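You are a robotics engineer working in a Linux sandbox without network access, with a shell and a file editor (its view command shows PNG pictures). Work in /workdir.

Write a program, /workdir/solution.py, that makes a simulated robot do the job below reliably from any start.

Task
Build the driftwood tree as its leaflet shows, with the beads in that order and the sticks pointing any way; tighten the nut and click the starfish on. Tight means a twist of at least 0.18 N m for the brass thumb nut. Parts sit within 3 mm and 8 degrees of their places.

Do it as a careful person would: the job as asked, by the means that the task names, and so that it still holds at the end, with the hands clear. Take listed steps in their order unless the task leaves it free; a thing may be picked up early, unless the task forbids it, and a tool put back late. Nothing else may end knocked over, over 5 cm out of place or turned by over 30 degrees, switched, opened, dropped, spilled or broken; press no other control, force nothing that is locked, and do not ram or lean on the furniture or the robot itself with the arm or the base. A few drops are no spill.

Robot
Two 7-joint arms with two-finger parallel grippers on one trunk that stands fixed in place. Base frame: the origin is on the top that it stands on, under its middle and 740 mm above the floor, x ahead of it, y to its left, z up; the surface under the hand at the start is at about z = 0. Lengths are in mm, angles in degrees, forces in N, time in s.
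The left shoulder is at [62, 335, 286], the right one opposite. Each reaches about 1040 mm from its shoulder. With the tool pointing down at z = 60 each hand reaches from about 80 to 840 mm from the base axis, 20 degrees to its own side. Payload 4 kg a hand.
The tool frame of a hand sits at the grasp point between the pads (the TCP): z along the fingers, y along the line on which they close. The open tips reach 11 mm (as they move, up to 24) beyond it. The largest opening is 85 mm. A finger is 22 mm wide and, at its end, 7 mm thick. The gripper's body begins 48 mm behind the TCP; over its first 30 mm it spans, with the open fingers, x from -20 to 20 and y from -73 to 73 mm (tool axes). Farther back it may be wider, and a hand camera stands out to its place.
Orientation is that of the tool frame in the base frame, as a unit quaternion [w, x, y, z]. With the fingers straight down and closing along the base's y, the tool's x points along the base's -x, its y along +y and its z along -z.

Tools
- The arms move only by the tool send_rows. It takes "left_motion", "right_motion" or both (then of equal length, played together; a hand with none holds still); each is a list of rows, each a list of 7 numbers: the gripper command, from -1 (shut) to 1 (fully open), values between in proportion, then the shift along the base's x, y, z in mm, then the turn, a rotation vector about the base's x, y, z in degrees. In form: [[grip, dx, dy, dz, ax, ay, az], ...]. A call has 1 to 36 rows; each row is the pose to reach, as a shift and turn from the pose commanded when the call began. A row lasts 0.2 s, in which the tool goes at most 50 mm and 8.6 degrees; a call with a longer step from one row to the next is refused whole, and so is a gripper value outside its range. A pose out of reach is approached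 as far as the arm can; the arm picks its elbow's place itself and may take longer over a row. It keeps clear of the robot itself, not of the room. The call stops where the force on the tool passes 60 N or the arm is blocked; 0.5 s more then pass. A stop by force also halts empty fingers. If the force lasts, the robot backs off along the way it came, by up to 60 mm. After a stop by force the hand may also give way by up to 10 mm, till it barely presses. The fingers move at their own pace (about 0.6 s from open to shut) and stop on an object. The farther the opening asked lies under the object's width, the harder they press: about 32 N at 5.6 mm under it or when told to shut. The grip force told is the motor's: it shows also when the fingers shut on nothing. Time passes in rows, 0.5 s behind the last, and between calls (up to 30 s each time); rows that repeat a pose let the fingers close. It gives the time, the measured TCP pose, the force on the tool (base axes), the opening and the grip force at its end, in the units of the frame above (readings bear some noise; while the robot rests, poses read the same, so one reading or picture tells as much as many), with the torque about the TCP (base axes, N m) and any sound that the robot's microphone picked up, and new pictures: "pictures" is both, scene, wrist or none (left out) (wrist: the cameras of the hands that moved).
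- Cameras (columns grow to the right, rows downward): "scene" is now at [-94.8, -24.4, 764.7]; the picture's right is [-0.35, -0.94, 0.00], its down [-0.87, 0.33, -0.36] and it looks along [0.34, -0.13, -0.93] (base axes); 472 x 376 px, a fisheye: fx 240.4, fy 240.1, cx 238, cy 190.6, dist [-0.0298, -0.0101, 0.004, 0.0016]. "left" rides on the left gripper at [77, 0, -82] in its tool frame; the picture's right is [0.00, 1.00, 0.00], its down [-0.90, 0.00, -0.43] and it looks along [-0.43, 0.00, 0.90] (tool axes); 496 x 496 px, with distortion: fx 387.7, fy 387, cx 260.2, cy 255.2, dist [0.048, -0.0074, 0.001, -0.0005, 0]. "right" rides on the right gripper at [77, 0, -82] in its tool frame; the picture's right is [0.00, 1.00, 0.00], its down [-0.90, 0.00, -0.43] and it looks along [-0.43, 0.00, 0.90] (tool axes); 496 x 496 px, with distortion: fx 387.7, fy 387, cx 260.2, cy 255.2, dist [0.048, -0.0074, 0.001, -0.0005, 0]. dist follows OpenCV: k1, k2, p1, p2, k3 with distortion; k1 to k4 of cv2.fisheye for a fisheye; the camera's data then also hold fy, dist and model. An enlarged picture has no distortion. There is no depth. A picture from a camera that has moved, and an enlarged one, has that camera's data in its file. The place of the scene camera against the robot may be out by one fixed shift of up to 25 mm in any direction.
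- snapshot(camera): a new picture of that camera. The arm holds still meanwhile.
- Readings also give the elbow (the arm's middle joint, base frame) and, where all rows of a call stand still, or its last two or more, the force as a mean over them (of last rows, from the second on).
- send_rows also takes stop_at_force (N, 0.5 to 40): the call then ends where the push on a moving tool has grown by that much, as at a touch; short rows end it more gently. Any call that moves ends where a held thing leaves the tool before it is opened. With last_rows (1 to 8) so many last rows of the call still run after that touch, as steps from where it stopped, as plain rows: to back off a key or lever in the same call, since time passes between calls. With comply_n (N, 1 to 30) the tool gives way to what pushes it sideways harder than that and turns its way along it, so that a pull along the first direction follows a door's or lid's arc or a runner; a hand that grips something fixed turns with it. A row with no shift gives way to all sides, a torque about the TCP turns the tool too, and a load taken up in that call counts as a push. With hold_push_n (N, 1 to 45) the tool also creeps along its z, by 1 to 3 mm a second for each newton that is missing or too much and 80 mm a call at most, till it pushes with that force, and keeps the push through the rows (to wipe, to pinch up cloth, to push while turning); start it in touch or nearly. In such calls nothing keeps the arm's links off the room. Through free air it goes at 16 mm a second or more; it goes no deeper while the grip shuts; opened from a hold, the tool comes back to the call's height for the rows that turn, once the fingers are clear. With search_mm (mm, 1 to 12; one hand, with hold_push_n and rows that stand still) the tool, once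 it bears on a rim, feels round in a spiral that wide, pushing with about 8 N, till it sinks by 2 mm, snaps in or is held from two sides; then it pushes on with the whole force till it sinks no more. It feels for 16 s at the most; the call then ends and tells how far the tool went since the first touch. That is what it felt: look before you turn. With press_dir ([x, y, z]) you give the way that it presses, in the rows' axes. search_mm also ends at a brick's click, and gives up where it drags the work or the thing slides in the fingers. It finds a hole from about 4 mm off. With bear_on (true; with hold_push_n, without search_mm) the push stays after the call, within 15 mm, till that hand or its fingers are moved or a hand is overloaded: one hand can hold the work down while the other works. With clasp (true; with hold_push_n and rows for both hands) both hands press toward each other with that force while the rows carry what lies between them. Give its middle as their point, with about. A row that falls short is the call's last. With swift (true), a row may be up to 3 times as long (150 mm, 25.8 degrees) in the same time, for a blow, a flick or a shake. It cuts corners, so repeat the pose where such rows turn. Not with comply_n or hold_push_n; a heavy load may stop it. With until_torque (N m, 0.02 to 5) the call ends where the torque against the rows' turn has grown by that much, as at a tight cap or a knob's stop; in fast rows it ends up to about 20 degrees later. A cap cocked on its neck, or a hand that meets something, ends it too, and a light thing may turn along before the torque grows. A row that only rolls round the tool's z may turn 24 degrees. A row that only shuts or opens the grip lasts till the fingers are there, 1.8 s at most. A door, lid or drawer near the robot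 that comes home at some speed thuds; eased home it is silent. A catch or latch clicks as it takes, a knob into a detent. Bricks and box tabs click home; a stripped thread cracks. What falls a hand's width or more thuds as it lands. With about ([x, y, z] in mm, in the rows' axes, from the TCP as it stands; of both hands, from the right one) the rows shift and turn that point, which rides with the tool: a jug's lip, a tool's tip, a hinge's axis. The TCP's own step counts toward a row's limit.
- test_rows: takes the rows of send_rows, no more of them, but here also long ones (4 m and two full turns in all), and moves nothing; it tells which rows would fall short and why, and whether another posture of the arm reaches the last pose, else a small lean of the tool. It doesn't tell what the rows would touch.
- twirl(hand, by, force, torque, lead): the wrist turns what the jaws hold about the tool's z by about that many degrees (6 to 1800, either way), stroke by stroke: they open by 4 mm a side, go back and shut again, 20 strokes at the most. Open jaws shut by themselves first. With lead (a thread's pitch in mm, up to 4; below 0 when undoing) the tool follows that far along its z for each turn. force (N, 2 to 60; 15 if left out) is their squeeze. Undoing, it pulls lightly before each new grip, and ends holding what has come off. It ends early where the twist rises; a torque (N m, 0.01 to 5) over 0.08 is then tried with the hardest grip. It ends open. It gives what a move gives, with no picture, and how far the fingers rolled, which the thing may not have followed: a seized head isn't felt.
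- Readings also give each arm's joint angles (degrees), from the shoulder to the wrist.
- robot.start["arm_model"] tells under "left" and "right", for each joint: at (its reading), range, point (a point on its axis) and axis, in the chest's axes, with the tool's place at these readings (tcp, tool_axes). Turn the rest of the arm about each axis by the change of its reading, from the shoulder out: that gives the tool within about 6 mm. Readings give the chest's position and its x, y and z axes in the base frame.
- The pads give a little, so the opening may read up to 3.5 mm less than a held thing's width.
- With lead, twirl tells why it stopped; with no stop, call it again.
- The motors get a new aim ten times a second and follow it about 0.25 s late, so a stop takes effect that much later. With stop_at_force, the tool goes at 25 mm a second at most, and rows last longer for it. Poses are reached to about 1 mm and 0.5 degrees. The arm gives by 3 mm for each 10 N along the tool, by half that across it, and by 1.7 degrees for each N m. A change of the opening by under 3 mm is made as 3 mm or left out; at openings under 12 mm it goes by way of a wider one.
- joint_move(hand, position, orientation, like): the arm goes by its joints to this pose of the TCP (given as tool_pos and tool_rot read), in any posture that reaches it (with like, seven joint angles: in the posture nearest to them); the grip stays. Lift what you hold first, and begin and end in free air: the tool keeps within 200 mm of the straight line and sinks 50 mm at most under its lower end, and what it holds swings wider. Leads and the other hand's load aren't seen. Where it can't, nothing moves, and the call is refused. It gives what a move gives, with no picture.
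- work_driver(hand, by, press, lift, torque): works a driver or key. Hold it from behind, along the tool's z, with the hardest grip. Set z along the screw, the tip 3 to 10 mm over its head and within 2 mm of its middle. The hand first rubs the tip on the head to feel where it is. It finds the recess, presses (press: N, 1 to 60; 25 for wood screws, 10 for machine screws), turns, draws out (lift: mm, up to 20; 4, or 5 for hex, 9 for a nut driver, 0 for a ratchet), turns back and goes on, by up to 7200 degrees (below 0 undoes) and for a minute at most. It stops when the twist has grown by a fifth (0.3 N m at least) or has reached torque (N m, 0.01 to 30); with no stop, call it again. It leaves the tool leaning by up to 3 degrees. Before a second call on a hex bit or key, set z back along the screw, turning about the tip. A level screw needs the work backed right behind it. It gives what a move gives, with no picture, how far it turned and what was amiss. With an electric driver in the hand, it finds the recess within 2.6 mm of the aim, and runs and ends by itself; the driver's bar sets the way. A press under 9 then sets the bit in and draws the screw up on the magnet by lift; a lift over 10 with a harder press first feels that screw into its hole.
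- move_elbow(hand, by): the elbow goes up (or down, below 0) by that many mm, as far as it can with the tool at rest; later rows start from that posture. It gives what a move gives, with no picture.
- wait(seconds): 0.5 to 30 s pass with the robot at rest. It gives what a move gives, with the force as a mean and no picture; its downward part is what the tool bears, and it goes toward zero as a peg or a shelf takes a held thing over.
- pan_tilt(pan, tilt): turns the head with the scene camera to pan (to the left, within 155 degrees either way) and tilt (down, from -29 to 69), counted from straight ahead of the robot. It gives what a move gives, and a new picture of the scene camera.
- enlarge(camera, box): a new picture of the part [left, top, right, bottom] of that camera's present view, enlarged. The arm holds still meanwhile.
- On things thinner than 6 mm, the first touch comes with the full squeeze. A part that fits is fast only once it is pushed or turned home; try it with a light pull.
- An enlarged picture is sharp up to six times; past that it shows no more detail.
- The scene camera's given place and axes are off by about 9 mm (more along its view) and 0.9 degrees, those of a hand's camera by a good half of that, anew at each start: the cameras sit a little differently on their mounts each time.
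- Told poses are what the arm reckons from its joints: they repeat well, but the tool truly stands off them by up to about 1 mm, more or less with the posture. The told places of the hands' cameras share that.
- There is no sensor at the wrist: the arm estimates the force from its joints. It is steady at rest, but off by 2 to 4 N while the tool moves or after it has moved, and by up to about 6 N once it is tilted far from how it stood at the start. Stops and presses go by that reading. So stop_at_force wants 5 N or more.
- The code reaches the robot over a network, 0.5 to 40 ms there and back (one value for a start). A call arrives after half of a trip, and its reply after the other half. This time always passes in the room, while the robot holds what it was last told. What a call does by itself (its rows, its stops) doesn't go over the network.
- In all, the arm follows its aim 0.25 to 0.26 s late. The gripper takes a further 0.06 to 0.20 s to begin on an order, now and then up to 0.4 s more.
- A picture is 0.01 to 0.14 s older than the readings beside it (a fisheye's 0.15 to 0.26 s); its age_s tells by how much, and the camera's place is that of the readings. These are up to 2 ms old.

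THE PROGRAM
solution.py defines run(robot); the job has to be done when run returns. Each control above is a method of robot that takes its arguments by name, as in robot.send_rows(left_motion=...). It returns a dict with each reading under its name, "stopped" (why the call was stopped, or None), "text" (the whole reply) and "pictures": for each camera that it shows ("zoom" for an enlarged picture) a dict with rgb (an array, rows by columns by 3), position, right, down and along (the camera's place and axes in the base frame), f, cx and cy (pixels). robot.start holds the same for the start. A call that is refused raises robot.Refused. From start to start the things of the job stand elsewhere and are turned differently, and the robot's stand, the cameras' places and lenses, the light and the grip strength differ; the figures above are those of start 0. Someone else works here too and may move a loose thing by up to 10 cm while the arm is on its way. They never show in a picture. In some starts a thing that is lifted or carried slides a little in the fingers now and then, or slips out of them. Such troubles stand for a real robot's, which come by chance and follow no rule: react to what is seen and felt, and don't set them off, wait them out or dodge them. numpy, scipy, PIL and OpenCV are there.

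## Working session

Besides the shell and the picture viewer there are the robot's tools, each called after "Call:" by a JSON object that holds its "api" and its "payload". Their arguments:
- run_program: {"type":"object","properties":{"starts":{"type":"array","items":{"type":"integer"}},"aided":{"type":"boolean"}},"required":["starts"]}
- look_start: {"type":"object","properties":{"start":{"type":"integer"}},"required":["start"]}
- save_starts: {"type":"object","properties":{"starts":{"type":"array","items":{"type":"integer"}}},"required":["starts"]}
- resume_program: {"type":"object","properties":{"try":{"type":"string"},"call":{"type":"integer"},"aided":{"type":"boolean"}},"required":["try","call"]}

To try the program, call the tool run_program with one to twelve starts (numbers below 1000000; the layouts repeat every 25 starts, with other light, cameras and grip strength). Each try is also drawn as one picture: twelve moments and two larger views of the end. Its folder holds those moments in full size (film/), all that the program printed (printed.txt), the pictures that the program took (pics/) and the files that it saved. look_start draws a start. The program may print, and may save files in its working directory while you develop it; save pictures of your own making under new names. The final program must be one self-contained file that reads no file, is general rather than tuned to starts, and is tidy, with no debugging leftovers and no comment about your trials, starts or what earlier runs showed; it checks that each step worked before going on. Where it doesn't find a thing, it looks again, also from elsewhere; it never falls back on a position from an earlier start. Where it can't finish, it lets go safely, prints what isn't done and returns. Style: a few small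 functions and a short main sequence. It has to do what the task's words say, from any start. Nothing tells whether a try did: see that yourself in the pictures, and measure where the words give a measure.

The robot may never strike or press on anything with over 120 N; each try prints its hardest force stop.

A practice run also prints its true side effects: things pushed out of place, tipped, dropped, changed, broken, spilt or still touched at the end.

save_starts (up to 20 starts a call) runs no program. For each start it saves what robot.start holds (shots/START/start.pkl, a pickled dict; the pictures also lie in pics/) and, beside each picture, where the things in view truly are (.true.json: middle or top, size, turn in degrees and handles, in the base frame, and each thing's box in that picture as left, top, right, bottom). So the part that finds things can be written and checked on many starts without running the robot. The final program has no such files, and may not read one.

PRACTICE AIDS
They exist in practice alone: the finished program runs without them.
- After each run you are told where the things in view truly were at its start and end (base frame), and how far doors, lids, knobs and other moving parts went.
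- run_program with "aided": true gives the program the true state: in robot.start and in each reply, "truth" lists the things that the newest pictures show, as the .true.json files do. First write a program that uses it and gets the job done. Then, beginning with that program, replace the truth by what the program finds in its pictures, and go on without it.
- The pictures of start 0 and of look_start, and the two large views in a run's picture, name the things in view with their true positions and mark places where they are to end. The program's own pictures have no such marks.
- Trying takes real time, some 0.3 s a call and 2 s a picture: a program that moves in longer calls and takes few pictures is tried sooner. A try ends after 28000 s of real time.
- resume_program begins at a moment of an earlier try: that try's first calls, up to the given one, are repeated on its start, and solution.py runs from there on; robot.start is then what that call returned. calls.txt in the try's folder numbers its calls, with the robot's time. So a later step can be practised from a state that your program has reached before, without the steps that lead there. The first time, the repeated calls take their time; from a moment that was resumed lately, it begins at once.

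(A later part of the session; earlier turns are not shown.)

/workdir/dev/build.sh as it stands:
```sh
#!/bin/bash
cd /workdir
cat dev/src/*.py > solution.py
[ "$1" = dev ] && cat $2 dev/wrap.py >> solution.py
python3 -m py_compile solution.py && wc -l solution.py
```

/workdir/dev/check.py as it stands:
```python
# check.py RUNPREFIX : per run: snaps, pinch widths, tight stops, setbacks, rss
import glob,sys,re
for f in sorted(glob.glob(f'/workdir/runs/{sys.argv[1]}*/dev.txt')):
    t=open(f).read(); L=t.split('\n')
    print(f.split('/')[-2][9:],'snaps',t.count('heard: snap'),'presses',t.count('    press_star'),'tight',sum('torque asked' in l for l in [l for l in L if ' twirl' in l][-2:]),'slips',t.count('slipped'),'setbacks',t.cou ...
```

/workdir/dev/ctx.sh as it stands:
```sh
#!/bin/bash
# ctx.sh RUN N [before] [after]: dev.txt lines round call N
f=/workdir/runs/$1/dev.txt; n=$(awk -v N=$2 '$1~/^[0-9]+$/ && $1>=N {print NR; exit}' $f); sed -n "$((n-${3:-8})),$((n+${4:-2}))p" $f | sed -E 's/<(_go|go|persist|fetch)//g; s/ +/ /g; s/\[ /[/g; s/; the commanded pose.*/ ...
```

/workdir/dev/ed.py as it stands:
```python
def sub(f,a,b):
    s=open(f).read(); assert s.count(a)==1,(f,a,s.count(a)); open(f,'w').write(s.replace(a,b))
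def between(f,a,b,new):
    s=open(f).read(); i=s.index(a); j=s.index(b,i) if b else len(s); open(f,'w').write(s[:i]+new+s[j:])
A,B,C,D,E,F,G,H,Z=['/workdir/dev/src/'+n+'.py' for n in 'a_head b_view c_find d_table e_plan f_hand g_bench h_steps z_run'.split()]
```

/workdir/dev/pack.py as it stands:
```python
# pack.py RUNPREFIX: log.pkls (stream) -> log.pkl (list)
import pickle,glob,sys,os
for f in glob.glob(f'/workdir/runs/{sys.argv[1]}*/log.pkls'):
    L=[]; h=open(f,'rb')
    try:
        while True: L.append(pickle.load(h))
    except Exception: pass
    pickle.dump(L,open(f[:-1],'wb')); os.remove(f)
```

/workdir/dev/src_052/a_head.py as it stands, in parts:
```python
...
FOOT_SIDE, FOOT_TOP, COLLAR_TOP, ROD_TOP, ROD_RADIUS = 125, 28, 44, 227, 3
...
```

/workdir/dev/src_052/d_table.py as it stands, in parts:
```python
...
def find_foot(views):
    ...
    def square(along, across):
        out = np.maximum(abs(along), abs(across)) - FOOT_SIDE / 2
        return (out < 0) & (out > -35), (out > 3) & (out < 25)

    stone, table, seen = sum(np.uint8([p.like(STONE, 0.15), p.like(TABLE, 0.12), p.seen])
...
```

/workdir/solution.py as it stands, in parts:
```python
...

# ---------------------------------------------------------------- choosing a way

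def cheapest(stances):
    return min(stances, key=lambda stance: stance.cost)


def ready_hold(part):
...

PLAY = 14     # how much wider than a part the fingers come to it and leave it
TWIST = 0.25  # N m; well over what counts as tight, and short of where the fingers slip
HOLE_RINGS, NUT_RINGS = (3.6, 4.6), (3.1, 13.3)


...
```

```bash
cd /workdir; python3 dev/check.py 052; python3 dev/pack.py 052; W=130 dev/ctx.sh 052_start720 367 4 1; dev/build.sh
```

```text
702 snaps 1 presses 1 tight 2 slips 0 setbacks 0 rss 208
704 snaps 1 presses 1 tight 2 slips 0 setbacks 0 rss 208
705 snaps 1 presses 1 tight 2 slips 0 setbacks 0 rss 208
711 snaps 1 presses 2 tight 2 slips 2 setbacks 3 rss 336
712 snaps 1 presses 2 tight 2 slips 1 setbacks 2 rss 311
715 snaps 1 presses 1 tight 2 slips 0 setbacks 0 rss 215
717 snaps 1 presses 1 tight 2 slips 1 setbacks 2 rss 327
718 snaps 1 presses 1 tight 2 slips 0 setbacks 0 rss 208
720 snaps 1 presses 1 tight 2 slips 0 setbacks 1 rss 226
721 snaps 1 presses 1 tight 2 slips 1 setbacks 2 rss 283
722 snaps 1 presses 1 tight 2 slips 0 setbacks 0 rss 208
724 snaps 1 presses 1 tight 2 slips 0 setbacks 1 rss 211
362 l move<pick<thread<fit [447. 182.8 69.9] w 84.7 F [-0.3 -0.5 0.1] q [-10 43 -46 110 44 46 89] 
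364 l set_opening<pick<thread<fit [447.3 183.1 69.6] w 41.3 F [0.1 -0.1 -0.1] q [-10 43 -46 110 44 46 89] 
365 l move<pick<thread<fit [442.1 192.3 41.8] w 41.3 F [-1.1 0.2 -0.1] q [-9 45 -43 113 47 41 87] 
366 l lower<pick<thread<fit [442.2 192.1 24.4] w 41.3 F [-3. 0.1 -0.8] q [-8 47 -41 113 49 39 85] 
367 l set_opening<pick<thread<fit [442.1 192. 24.7] w 0.0 F [-3.4 2.2 -0.9] q [-8 47 -41 113 49 39 85] 
 SETBACK the fingers did not close on it
1245 solution.py
```

```bash
cd /workdir; cat > dev/edit1.py <<'E'
from ed import *
sub(D,'''        out = np.maximum(abs(along), abs(across)) - FOOT_SIDE / 2
        return (out < 0) & (out > -35), (out > 3) & (out < 25)
''','''        out = np.maximum(abs(along), abs(across)) - FOOT_SIDE / 2
        return np.clip(np.minimum([-out, out], [out + 25, 25 - out]) / 6, 0, 1)
''')
E
python3 dev/edit1.py; sed -i '/^class R: pass/,$d; s#glob.glob(./workdir/runs/04\[25\]\*.)+glob.glob(./workdir/runs/03\[67\]\*.)#glob.glob("/workdir/runs/04[5]*")+glob.glob("/workdir/runs/052*")+glob.glob("/workdir/runs/042_start4[01][68]")#; s/Pool(4)/Pool(2)/; s/'"'"'%d@%d%s'"'"'%(wrap(p.heading-T\[0\]\[.yaw.\],90),g\[0\]\[.n.\],/'"'"'%d(%d)%s'"'"'%(wrap(p.heading-T[0]["yaw"],90),apart(p.xy,T[0]["centre"][:2]),/' dev/t_head.py; cd dev; time python3 t_head.py
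```

```text
406:0(0) 0(69)* 0(69)* 0(69)* 2(70)* | 418:-1(2) 1(2) | 500:-1(2) | 501:1(2) | 503:1(2) | 507:0(0) | 508:-1(1) -1(1) | 509:0(0) 0(29)* 0(29)* 2(27)* 2(27)* 2(27)* 2(27)* | 510:1(0) | 512:0(1) 2(0) | 513:0(0) 0(0) | 514:-1(1) | 516:1(1) 1(1) | 519:1(1) | 702:1(1) | 704:1(3) | 705:1(0) | 711:0(3) 0(3) -2(3) 0(4) | 712:0(4) 2(3) 2(3) | 715:-1(0) | 717:0(1) 0(1) -2(1) | 718:-1(3) | 720:0(2) 0(1) | 721:1(1) 1(0) 1(1) | 722:1(2) | 724:0(1) 0(58)*
real	0m41.599s
user	1m10.509s
sys	0m8.300s
```

```bash
cd /workdir; cat > dev/edit1.py <<'E'
from ed import *
sub(H,'''PLAY = 14     # how much wider than a part the fingers come to it and leave it
''','')
sub(H,'''choosing a way

''','''choosing a way

PLAY = 14  # how much wider than a part the fingers come to it and leave it


''')
sub(H,'''HOLE_RINGS, NUT_RINGS = (3.6, 4.6), (3.1, 13.3)
''','''HOLE_RINGS, NUT_RINGS = (3.6, 4.6), (3.1, 13.3)  # radii of the round edges that show from above
''')
E
python3 dev/edit1.py; dev/build.sh; rm -rf dev/src_053; cp -r dev/src dev/src_053; cp solution.py dev/final_053.py; grep -n -i -E "dbg|debug|open\(|pickle|truth|TODO|start[0-9]" solution.py; awk 'length>120' solution.py; grep -n "print(" solution.py; sed -n '/^def press_star/,/^def fit(/p' solution.py
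```

```text
1247 solution.py
1243:        print(f"Stopped: {setback}. Not fitted:", ", ".join(part.name for part in to_do))
1247:        print(f"The hands are not parked: {setback}.")
def press_star(bench, side, force):
    """Pinches the starfish's faces, which sets it upright and along a side of the foot, and pushes it down the rod.

    Tells whether it is there. One that stands edge on to the fingers does not turn, and is not pushed.
    """
    pinch = at_height(bench.foot.xy, STAR_GRIP + finger_reach(STAR_THICKNESS))
    hand = come_over(bench, pinch[2], 75, bench.foot.heading + 90 * side, 50 * abs(unit(ROUND)[:, 1]))
    hand.move(pinch + 32 * UP)
    if hand.lower(pinch, 8) < 3:
        hand.set_opening(0)
    width = hand.opening
    if abs(width - STAR_THICKNESS) < 5:
        hand.lower(pinch - 22 * UP, force)
    hand.set_opening(75)
    hand.rise()
    return width > STAR_THICKNESS / 2


def click_on(bench):
    """Presses the starfish home till it clicks: along either side of the foot, lightly and then harder."""
    nearest = 1 + round((bench.fitted[STAR] - bench.foot.heading) / 90)
    for side, force in enumerate((20, 20, 32, 32), nearest):
        if not press_star(bench, side, force):
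            raise Setback("it is not felt on the rod")
        if any("snap" in hand.heard for hand in bench.hands):
            return
    raise Setback("it does not click")


def fit(bench, part):
```

Call:
{"api": "run_program", "payload": {"starts": [800,801,803,806,808,809,810,813,816,823]}}

```text
start 800: the program ran to its end; ended at 976 s after 478 calls; force stops 0; side effects: none; picture: runs/053_start800/film.png
truly, at the start (base frame, mm): stone foot middle [306.0, -57.0, 114.0], turned -87.0 degrees; longest driftwood stick middle [452.0, 123.0, 8.0], turned -81.0 degrees; green sea glass bead middle [451.0, -472.0, 6.0], turned -167.0 degrees; long driftwood stick middle [175.0, -268.0, 8.0], turned 85.0 degrees; blue sea glass bead middle [370.0, -381.0, 6.0], turned 43.0 degrees; longish driftwood stick middle [190.0, 49.0, 8.0], turned -97.0 degrees; white sea glass bead middle [436.0, -225.0, 6.0], turned 9.0 degrees; shortish driftwood stick middle [352.0, -302.0, 8.0], turned 152.0 degrees; brown sea glass bead middle [357.0, -450.0, 6.0], turned 146.0 degrees; short driftwood stick middle [350.0, 241.0, 8.0], turned -74.0 degrees; shortest driftwood stick middle [152.0, 192.0, 8.0], turned 46.0 degrees; brass thumb nut middle [465.0, -66.0, 6.0], turned 88.0 degrees; starfish topper middle [521.0, -385.0, 8.0], turned -97.0 degrees; driftwood tree leaflet middle [637.0, -60.0, 133.0], turned -89.0 degrees; palm crown middle [445.0, 419.0, 15.0], turned -90.0 degrees; palm trunk middle [260.0, 385.0, 37.0], turned -90.0 degrees
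truly, at the end (base frame, mm): stone foot middle [306.0, -57.0, 114.0], turned -87.0 degrees; longest driftwood stick middle [306.0, -56.0, 52.0], turned -119.0 degrees; long driftwood stick middle [306.0, -56.0, 80.0], turned 60.0 degrees; longish driftwood stick middle [305.0, -57.0, 108.0], turned -120.0 degrees; shortish driftwood stick middle [305.0, -56.0, 136.0], turned 61.0 degrees; short driftwood stick middle [306.0, -58.0, 164.0], turned -60.0 degrees; shortest driftwood stick middle [306.0, -55.0, 192.0], turned 59.0 degrees; brass thumb nut middle [306.0, -57.0, 205.0], turned 70.0 degrees; starfish topper middle [306.0, -57.0, 247.0], turned -178.0 degrees; keeper cottage middle [270.0, 535.0, 19.0], turned -90.0 degrees

start 801: the program ran to its end; ended at 1073 s after 516 calls; force stops 0; side effects: none; picture: runs/053_start801/film.png
truly, at the start (base frame, mm): stone foot middle [173.0, 51.0, 114.0], turned 7.0 degrees; longest driftwood stick middle [430.0, 183.0, 8.0], turned -99.0 degrees; green sea glass bead middle [397.0, -61.0, 6.0], turned 170.0 degrees; long driftwood stick middle [260.0, -205.0, 8.0], turned -88.0 degrees; blue sea glass bead middle [380.0, -309.0, 6.0], turned 38.0 degrees; longish driftwood stick middle [350.0, 162.0, 8.0], turned -85.0 degrees; white sea glass bead middle [527.0, -355.0, 6.0], turned 51.0 degrees; shortish driftwood stick middle [390.0, -180.0, 8.0], turned -175.0 degrees; short driftwood stick middle [166.0, 237.0, 8.0], turned 86.0 degrees; shortest driftwood stick middle [318.0, 374.0, 8.0], turned 60.0 degrees; brass thumb nut middle [289.0, -27.0, 6.0], turned -41.0 degrees; starfish topper middle [385.0, 11.0, 8.0], turned 120.0 degrees; driftwood tree leaflet middle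 [607.0, -30.0, 133.0], turned -95.0 degrees
truly, at the end (base frame, mm): stone foot middle [173.0, 51.0, 114.0], turned 7.0 degrees; longest driftwood stick middle [173.0, 51.0, 52.0], turned -164.0 degrees; long driftwood stick middle [173.0, 50.0, 80.0], turned 180.0 degrees; longish driftwood stick middle [174.0, 51.0, 108.0], turned 0.0 degrees; shortish driftwood stick middle [172.0, 52.0, 136.0], turned 16.0 degrees; short driftwood stick middle [172.0, 51.0, 164.0], turned 150.0 degrees; shortest driftwood stick middle [174.0, 52.0, 192.0], turned 29.0 degrees; brass thumb nut middle [173.0, 51.0, 205.0], turned -61.0 degrees; starfish topper middle [173.0, 51.0, 247.0], turned -84.0 degrees; palm trunk middle [260.0, 545.0, 37.0], turned -90.0 degrees; palm trunk middle [260.0, 485.0, 37.0], turned -90.0 degrees; palm crown middle [350.0, 519.0, 15.0], turned -90.0 degrees

start 803: the program ran to its end; ended at 1082 s after 524 calls; force stops 0; side effects: none; picture: runs/053_start803/film.png
truly, at the start (base frame, mm): stone foot middle [325.0, -62.0, 114.0], turned -91.0 degrees; longest driftwood stick middle [458.0, 162.0, 8.0], turned 96.0 degrees; green sea glass bead middle [468.0, -160.0, 6.0], turned 46.0 degrees; long driftwood stick middle [261.0, -288.0, 8.0], turned -93.0 degrees; blue sea glass bead middle [580.0, -467.0, 6.0], turned -31.0 degrees; longish driftwood stick middle [89.0, 158.0, 8.0], turned -179.0 degrees; white sea glass bead middle [443.0, -335.0, 6.0], turned 6.0 degrees; shortish driftwood stick middle [430.0, -403.0, 8.0], turned -16.0 degrees; short driftwood stick middle [311.0, 116.0, 8.0], turned -84.0 degrees; teal sea glass bead middle [486.0, -96.0, 6.0], turned 173.0 degrees; shortest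 driftwood stick middle [94.0, 33.0, 8.0], turned -116.0 degrees; starfish topper middle [359.0, -222.0, 8.0], turned 155.0 degrees; driftwood tree leaflet middle [631.0, -90.0, 133.0], turned -90.0 degrees
truly, at the end (base frame, mm): stone foot middle [324.0, -62.0, 114.0], turned -91.0 degrees; longest driftwood stick middle [324.0, -62.0, 52.0], turned 46.0 degrees; long driftwood stick middle [324.0, -62.0, 80.0], turned -44.0 degrees; longish driftwood stick middle [324.0, -61.0, 108.0], turned 134.0 degrees; shortish driftwood stick middle [324.0, -61.0, 136.0], turned 46.0 degrees; short driftwood stick middle [323.0, -63.0, 164.0], turned -120.0 degrees; shortest driftwood stick middle [324.0, -63.0, 192.0], turned -61.0 degrees; brass thumb nut middle [324.0, -62.0, 205.0], turned -172.0 degrees; starfish topper middle [324.0, -62.0, 247.0], turned -3.0 degrees; keeper cottage middle [270.0, 535.0, 19.0], turned -90.0 degrees

start 806: the program ran to its end; ended at 927 s after 462 calls; force stops 0; side effects: none; picture: runs/053_start806/film.png
truly, at the start (base frame, mm): stone foot middle [325.0, -113.0, 114.0], turned -94.0 degrees; longest driftwood stick middle [461.0, 161.0, 8.0], turned -84.0 degrees; green sea glass bead middle [398.0, -279.0, 6.0], turned -78.0 degrees; long driftwood stick middle [294.0, -337.0, 8.0], turned -112.0 degrees; longish driftwood stick middle [128.0, 133.0, 8.0], turned -119.0 degrees; white sea glass bead middle [431.0, -354.0, 6.0], turned -104.0 degrees; shortish driftwood stick middle [444.0, -51.0, 8.0], turned -77.0 degrees; brown sea glass bead middle [420.0, -411.0, 6.0], turned -72.0 degrees; short driftwood stick middle [312.0, 70.0, 8.0], turned -39.0 degrees; teal sea glass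 bead middle [459.0, -255.0, 6.0], turned -171.0 degrees; shortest driftwood stick middle [237.0, 249.0, 8.0], turned 107.0 degrees; brass thumb nut middle [503.0, -27.0, 6.0], turned -87.0 degrees; starfish topper middle [199.0, -73.0, 8.0], turned 71.0 degrees; driftwood tree leaflet middle [641.0, -59.0, 133.0], turned -91.0 degrees
truly, at the end (base frame, mm): stone foot middle [325.0, -113.0, 114.0], turned -94.0 degrees; longest driftwood stick middle [325.0, -114.0, 52.0], turned -105.0 degrees; long driftwood stick middle [325.0, -113.0, 80.0], turned -75.0 degrees; longish driftwood stick middle [325.0, -113.0, 108.0], turned 119.0 degrees; shortish driftwood stick middle [326.0, -113.0, 136.0], turned -60.0 degrees; short driftwood stick middle [325.0, -115.0, 164.0], turned -60.0 degrees; shortest driftwood stick middle [325.0, -112.0, 192.0], turned 119.0 degrees; brass thumb nut middle [325.0, -113.0, 205.0], turned -138.0 degrees; starfish topper middle [325.0, -113.0, 247.0], turned -4.0 degrees; keeper cottage middle [270.0, 535.0, 19.0], turned -90.0 degrees

start 808: the program ran to its end; ended at 1047 s after 498 calls; force stops 0; side effects: none; picture: runs/053_start808/film.png
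truly, at the start (base frame, mm): stone foot middle [280.0, -57.0, 114.0], turned -115.0 degrees; longest driftwood stick middle [490.0, 166.0, 8.0], turned -171.0 degrees; green sea glass bead middle [491.0, -211.0, 6.0], turned 10.0 degrees; long driftwood stick middle [268.0, -277.0, 8.0], turned -92.0 degrees; blue sea glass bead middle [261.0, -409.0, 6.0], turned -115.0 degrees; longish driftwood stick middle [174.0, 126.0, 8.0], turned -111.0 degrees; white sea glass bead middle [374.0, -258.0, 6.0], turned 149.0 degrees; shortish driftwood stick middle [156.0, -284.0, 8.0], turned -85.0 degrees; brown sea glass bead middle [424.0, -268.0, 6.0], turned 56.0 degrees; short driftwood stick middle [283.0, 208.0, 8.0], turned 75.0 degrees; teal sea glass bead middle [509.0, -377.0, 6.0], turned 0.0 degrees; shortest driftwood stick middle [425.0, -40.0, 8.0], turned -113.0 degrees; brass thumb nut middle [321.0, -258.0, 6.0], turned -125.0 degrees; starfish topper middle [433.0, -371.0, 8.0], turned 50.0 degrees; driftwood tree leaflet middle [635.0, -160.0, 133.0], turned -90.0 degrees
truly, at the end (base frame, mm): stone foot middle [280.0, -56.0, 114.0], turned -115.0 degrees; longest driftwood stick middle [280.0, -56.0, 52.0], turned -45.0 degrees; long driftwood stick middle [280.0, -56.0, 80.0], turned -45.0 degrees; longish driftwood stick middle [281.0, -55.0, 108.0], turned 60.0 degrees; shortish driftwood stick middle [281.0, -56.0, 136.0], turned -119.0 degrees; short driftwood stick middle [280.0, -58.0, 164.0], turned -121.0 degrees; shortest driftwood stick middle [279.0, -58.0, 192.0], turned -136.0 degrees; brass thumb nut middle [280.0, -56.0, 205.0], turned -105.0 degrees; starfish topper middle [280.0, -56.0, 247.0], turned -24.0 degrees;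 keeper cottage middle [270.0, 535.0, 19.0], turned -90.0 degrees

start 809: the program ran to its end; ended at 2686 s after 1256 calls; force stops 0; side effects: none; picture: runs/053_start809/film.png
truly, at the start (base frame, mm): stone foot middle [333.0, 3.0, 114.0], turned -92.0 degrees; longest driftwood stick middle [444.0, 217.0, 8.0], turned 77.0 degrees; green sea glass bead middle [440.0, -126.0, 6.0], turned 174.0 degrees; long driftwood stick middle [193.0, -225.0, 8.0], turned 85.0 degrees; blue sea glass bead middle [406.0, -343.0, 6.0], turned -167.0 degrees; longish driftwood stick middle [220.0, 290.0, 8.0], turned 47.0 degrees; white sea glass bead middle [401.0, -232.0, 6.0], turned 108.0 degrees; shortish driftwood stick middle [522.0, -280.0, 8.0], turned -139.0 degrees; brown sea glass bead middle [333.0, -135.0, 6.0], turned 79.0 degrees; short driftwood stick middle [184.0, -31.0, 8.0], turned 72.0 degrees; teal sea glass bead middle [365.0, 120.0, 6.0], turned -85.0 degrees; shortest driftwood stick middle [275.0, 126.0, 8.0], turned 169.0 degrees; brass thumb nut middle [452.0, 25.0, 6.0], turned 10.0 degrees; starfish topper middle [315.0, -222.0, 8.0], turned -39.0 degrees; driftwood tree leaflet middle [631.0, 10.0, 133.0], turned -90.0 degrees
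truly, at the end (base frame, mm): stone foot middle [282.0, -12.0, 114.0], turned -91.0 degrees; longest driftwood stick middle [282.0, -12.0, 52.0], turned 45.0 degrees; long driftwood stick middle [282.0, -11.0, 80.0], turned -30.0 degrees; longish driftwood stick middle [283.0, -11.0, 108.0], turned 59.0 degrees; shortish driftwood stick middle [283.0, -11.0, 136.0], turned -47.0 degrees; short driftwood stick middle [280.0, -13.0, 164.0], turned -149.0 degrees; shortest driftwood stick middle [282.0, -13.0, 192.0], turned -46.0 degrees; brass thumb nut middle [282.0, -12.0, 205.0], turned -25.0 degrees; starfish topper middle [282.0, -12.0, 247.0], turned -91.0 degrees; palm trunk middle [260.0, 545.0, 37.0], turned -90.0 degrees; palm trunk middle [260.0, 485.0, 37.0], turned -90.0 degrees; palm crown middle [350.0, 519.0, 15.0], turned -90.0 degrees

start 810: the program ran to its end; ended at 920 s after 459 calls; force stops 0; side effects: none; picture: runs/053_start810/film.png
truly, at the start (base frame, mm): stone foot middle [319.0, -389.0, 114.0], turned -87.0 degrees; longest driftwood stick middle [475.0, -87.0, 8.0], turned 54.0 degrees; green sea glass bead middle [347.0, -601.0, 6.0], turned 132.0 degrees; long driftwood stick middle [143.0, -633.0, 8.0], turned -154.0 degrees; blue sea glass bead middle [460.0, -415.0, 6.0], turned 23.0 degrees; longish driftwood stick middle [256.0, -179.0, 8.0], turned -86.0 degrees; white sea glass bead middle [386.0, -496.0, 6.0], turned -26.0 degrees; brown sea glass bead middle [357.0, -667.0, 6.0], turned 106.0 degrees; short driftwood stick middle [313.0, -151.0, 8.0], turned -84.0 degrees; teal sea glass bead middle [304.0, -519.0, 6.0], turned -13.0 degrees; shortest driftwood stick middle [313.0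, -22.0, 8.0], turned 141.0 degrees; brass thumb nut middle [436.0, -335.0, 6.0], turned 60.0 degrees; starfish topper middle [422.0, -248.0, 8.0], turned 86.0 degrees; driftwood tree leaflet middle [598.0, -437.0, 133.0], turned -92.0 degrees; palm crown middle [445.0, 119.0, 15.0], turned -90.0 degrees; palm crown middle [350.0, 119.0, 15.0], turned -90.0 degrees
truly, at the end (base frame, mm): stone foot middle [319.0, -389.0, 114.0], turned -87.0 degrees; longest driftwood stick middle [320.0, -389.0, 52.0], turned 60.0 degrees; long driftwood stick middle [319.0, -388.0, 80.0], turned -120.0 degrees; longish driftwood stick middle [318.0, -389.0, 108.0], turned -120.0 degrees; shortish driftwood stick middle [319.0, -389.0, 136.0], turned 120.0 degrees; short driftwood stick middle [318.0, -390.0, 164.0], turned -90.0 degrees; shortest driftwood stick middle [319.0, -390.0, 192.0], turned -91.0 degrees; brass thumb nut middle [319.0, -389.0, 205.0], turned 25.0 degrees; starfish topper middle [319.0, -389.0, 247.0], turned 4.0 degrees

start 813: the program ran to its end; ended at 976 s after 481 calls; force stops 0; side effects: none; picture: runs/053_start813/film.png
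truly, at the start (base frame, mm): stone foot middle [309.0, 28.0, 114.0], turned -96.0 degrees; longest driftwood stick middle [107.0, 101.0, 8.0], turned 94.0 degrees; green sea glass bead middle [379.0, 132.0, 6.0], turned -121.0 degrees; long driftwood stick middle [300.0, -92.0, 8.0], turned -171.0 degrees; longish driftwood stick middle [497.0, 320.0, 8.0], turned -93.0 degrees; white sea glass bead middle [274.0, -367.0, 6.0], turned -53.0 degrees; shortish driftwood stick middle [434.0, -293.0, 8.0], turned 88.0 degrees; brown sea glass bead middle [511.0, -279.0, 6.0], turned 34.0 degrees; short driftwood stick middle [291.0, 212.0, 8.0], turned -97.0 degrees; shortest driftwood stick middle [248.0, 408.0, 8.0], turned -158.0 degrees; brass thumb nut middle [489.0, 39.0, 6.0], turned -145.0 degrees; starfish topper middle [456.0, -136.0, 8.0], turned -73.0 degrees; driftwood tree leaflet middle [635.0, 13.0, 133.0], turned -90.0 degrees; palm trunk middle [260.0, 485.0, 37.0], turned -90.0 degrees; palm crown middle [445.0, 519.0, 15.0], turned -90.0 degrees
truly, at the end (base frame, mm): stone foot middle [240.0, 80.0, 114.0], turned -99.0 degrees; longest driftwood stick middle [239.0, 80.0, 52.0], turned -30.0 degrees; long driftwood stick middle [240.0, 79.0, 80.0], turned -165.0 degrees; longish driftwood stick middle [241.0, 79.0, 108.0], turned -31.0 degrees; shortish driftwood stick middle [240.0, 79.0, 136.0], turned 150.0 degrees; short driftwood stick middle [239.0, 79.0, 164.0], turned -135.0 degrees; shortest driftwood stick middle [241.0, 79.0, 192.0], turned -45.0 degrees; brass thumb nut middle [240.0, 80.0, 205.0], turned 148.0 degrees; starfish topper middle [240.0, 80.0, 247.0], turned -10.0 degrees; palm trunk middle [260.0, 545.0, 37.0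], turned -90.0 degrees; palm trunk middle [260.0, 485.0, 37.0], turned -90.0 degrees; palm crown middle [350.0, 519.0, 15.0], turned -90.0 degrees

start 816: the program ran to its end; ended at 1051 s after 520 calls; force stops 0; side effects: none; picture: runs/053_start816/film.png
truly, at the start (base frame, mm): stone foot middle [195.0, -281.0, 114.0], turned 91.0 degrees; longest driftwood stick middle [307.0, 138.0, 8.0], turned -6.0 degrees; long driftwood stick middle [318.0, -392.0, 8.0], turned 1.0 degrees; blue sea glass bead middle [329.0, -451.0, 6.0], turned -87.0 degrees; longish driftwood stick middle [167.0, -104.0, 8.0], turned -104.0 degrees; white sea glass bead middle [467.0, -305.0, 6.0], turned 121.0 degrees; shortish driftwood stick middle [503.0, -454.0, 8.0], turned 160.0 degrees; brown sea glass bead middle [593.0, -549.0, 6.0], turned -77.0 degrees; short driftwood stick middle [377.0, -154.0, 8.0], turned -24.0 degrees; teal sea glass bead middle [318.0, -224.0, 6.0], turned 162.0 degrees; shortest driftwood stick middle [470.0, -91.0, 8.0], turned -98.0 degrees; brass thumb nut middle [122.0, 49.0, 6.0], turned 161.0 degrees; starfish topper middle [330.0, -13.0, 8.0], turned 154.0 degrees; driftwood tree leaflet middle [641.0, -159.0, 133.0], turned -91.0 degrees; palm trunk middle [260.0, 285.0, 37.0], turned -90.0 degrees; palm crown middle [350.0, 319.0, 15.0], turned -90.0 degrees
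truly, at the end (base frame, mm): stone foot middle [195.0, -281.0, 114.0], turned 91.0 degrees; longest driftwood stick middle [194.0, -280.0, 52.0], turned -121.0 degrees; long driftwood stick middle [195.0, -280.0, 80.0], turned -44.0 degrees; longish driftwood stick middle [195.0, -280.0, 108.0], turned 135.0 degrees; shortish driftwood stick middle [195.0, -280.0, 136.0], turned -45.0 degrees; short driftwood stick middle [195.0, -282.0, 164.0], turned -90.0 degrees; shortest driftwood stick middle [194.0, -281.0, 192.0], turned -135.0 degrees; brass thumb nut middle [195.0, -281.0, 205.0], turned 65.0 degrees; starfish topper middle [195.0, -281.0, 247.0], turned -88.0 degrees

start 823: the program ran to its end; ended at 1391 s after 697 calls; force stops 0; side effects: none; picture: runs/053_start823/film.png
truly, at the start (base frame, mm): stone foot middle [167.0, 106.0, 114.0], turned 6.0 degrees; longest driftwood stick middle [442.0, 348.0, 8.0], turned 83.0 degrees; long driftwood stick middle [157.0, -124.0, 8.0], turned -158.0 degrees; longish driftwood stick middle [360.0, 76.0, 8.0], turned 83.0 degrees; white sea glass bead middle [426.0, -75.0, 6.0], turned -104.0 degrees; shortish driftwood stick middle [556.0, -287.0, 8.0], turned 20.0 degrees; short driftwood stick middle [193.0, 259.0, 8.0], turned -12.0 degrees; teal sea glass bead middle [338.0, -316.0, 6.0], turned 68.0 degrees; shortest driftwood stick middle [310.0, 325.0, 8.0], turned -13.0 degrees; brass thumb nut middle [281.0, -27.0, 6.0], turned 168.0 degrees; starfish topper middle [325.0, -164.0, 8.0], turned -41.0 degrees; driftwood tree leaflet middle [631.0, 10.0, 133.0], turned -90.0 degrees; palm crown middle [445.0, 519.0, 15.0], turned -90.0 degrees; palm crown middle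 [350.0, 519.0, 15.0], turned -90.0 degrees; sand snowman middle [475.0, 625.0, 27.0], turned -90.0 degrees; cottage roof middle [380.0, 635.0, 22.0], turned -90.0 degrees
truly, at the end (base frame, mm): stone foot middle [167.0, 106.0, 114.0], turned 6.0 degrees; longest driftwood stick middle [167.0, 107.0, 52.0], turned -165.0 degrees; long driftwood stick middle [167.0, 107.0, 80.0], turned -166.0 degrees; longish driftwood stick middle [165.0, 107.0, 108.0], turned 165.0 degrees; shortish driftwood stick middle [166.0, 108.0, 136.0], turned -165.0 degrees; short driftwood stick middle [168.0, 106.0, 164.0], turned 14.0 degrees; shortest driftwood stick middle [168.0, 105.0, 192.0], turned -31.0 degrees; brass thumb nut middle [167.0, 106.0, 205.0], turned 176.0 degrees; starfish topper middle [167.0, 106.0, 247.0], turned -84.0 degrees; palm trunk middle [260.0, 545.0, 37.0], turned -90.0 degrees; palm trunk middle [260.0, 485.0, 37.0], turned -90.0 degrees
```

```bash
cd /workdir; cmp solution.py dev/final_053.py && echo same; ls runs | tail -15; ls runs/053_start809 | head -30; cat runs/053_start809/printed.txt | head -30; wc -l runs/053_start*/calls.txt
```

```text
same
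052_start718
052_start720
052_start721
052_start722
052_start724
053_start800
053_start801
053_start803
053_start806
053_start808
053_start809
053_start810
053_start813
053_start816
053_start823
calls.txt
film
film.png
pics
printed.txt
solution.py
   478 runs/053_start800/calls.txt
   516 runs/053_start801/calls.txt
   524 runs/053_start803/calls.txt
   462 runs/053_start806/calls.txt
   498 runs/053_start808/calls.txt
  1256 runs/053_start809/calls.txt
   459 runs/053_start810/calls.txt
   481 runs/053_start813/calls.txt
   520 runs/053_start816/calls.txt
   697 runs/053_start823/calls.txt
  5891 total
```

```bash
cd /workdir; ls dev dev/src; wc -l dev/src/*
```

```text
dev:
base.py
build.sh
check.py
col.py
ctx.sh
data.py
e1.py
e2.py
e3.py
e4.py
e_click.py
e_nut.py
e_probe.py
e_put.py
e_sq.py
e_star.py
ed.py
edit1.py
final_053.py
lm.py
m.png
m2.png
m_a.png
m_b.png
m_c.png
m_d.png
mont.py
pack.py
pm.py
show.py
slides.py
slips.py
src
src_029
src_033
src_042
src_045
src_050
src_052
src_053
src_dbg
t1.py
t_cal.py
t_find.py
t_find2.py
t_flip.py
t_head.py
t_hole.py
t_leaf.py
t_leaf2.py
t_len.py
t_mem.py
t_off.py
t_plan.py
t_state.py
t_stock.py
t_stray.py
t_swivel.py
t_table.py
t_tip.py
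t_top.py
t_x.py
tab.py
v2.py
wrap.py
x.sh
x_jm.py
x_nut.py
x_nut2.py
x_star0.py
x_star1.py
x_star2.py
x_star3.py
x_star4.py
x_star5.py
x_star6.py

dev/src:
a_head.py
b_view.py
c_find.py
d_table.py
e_plan.py
f_hand.py
g_bench.py
h_steps.py
z_run.py
   85 dev/src/a_head.py
  109 dev/src/b_view.py
  124 dev/src/c_find.py
   79 dev/src/d_table.py
  180 dev/src/e_plan.py
  122 dev/src/f_hand.py
  113 dev/src/g_bench.py
  412 dev/src/h_steps.py
   23 dev/src/z_run.py
 1247 total
```

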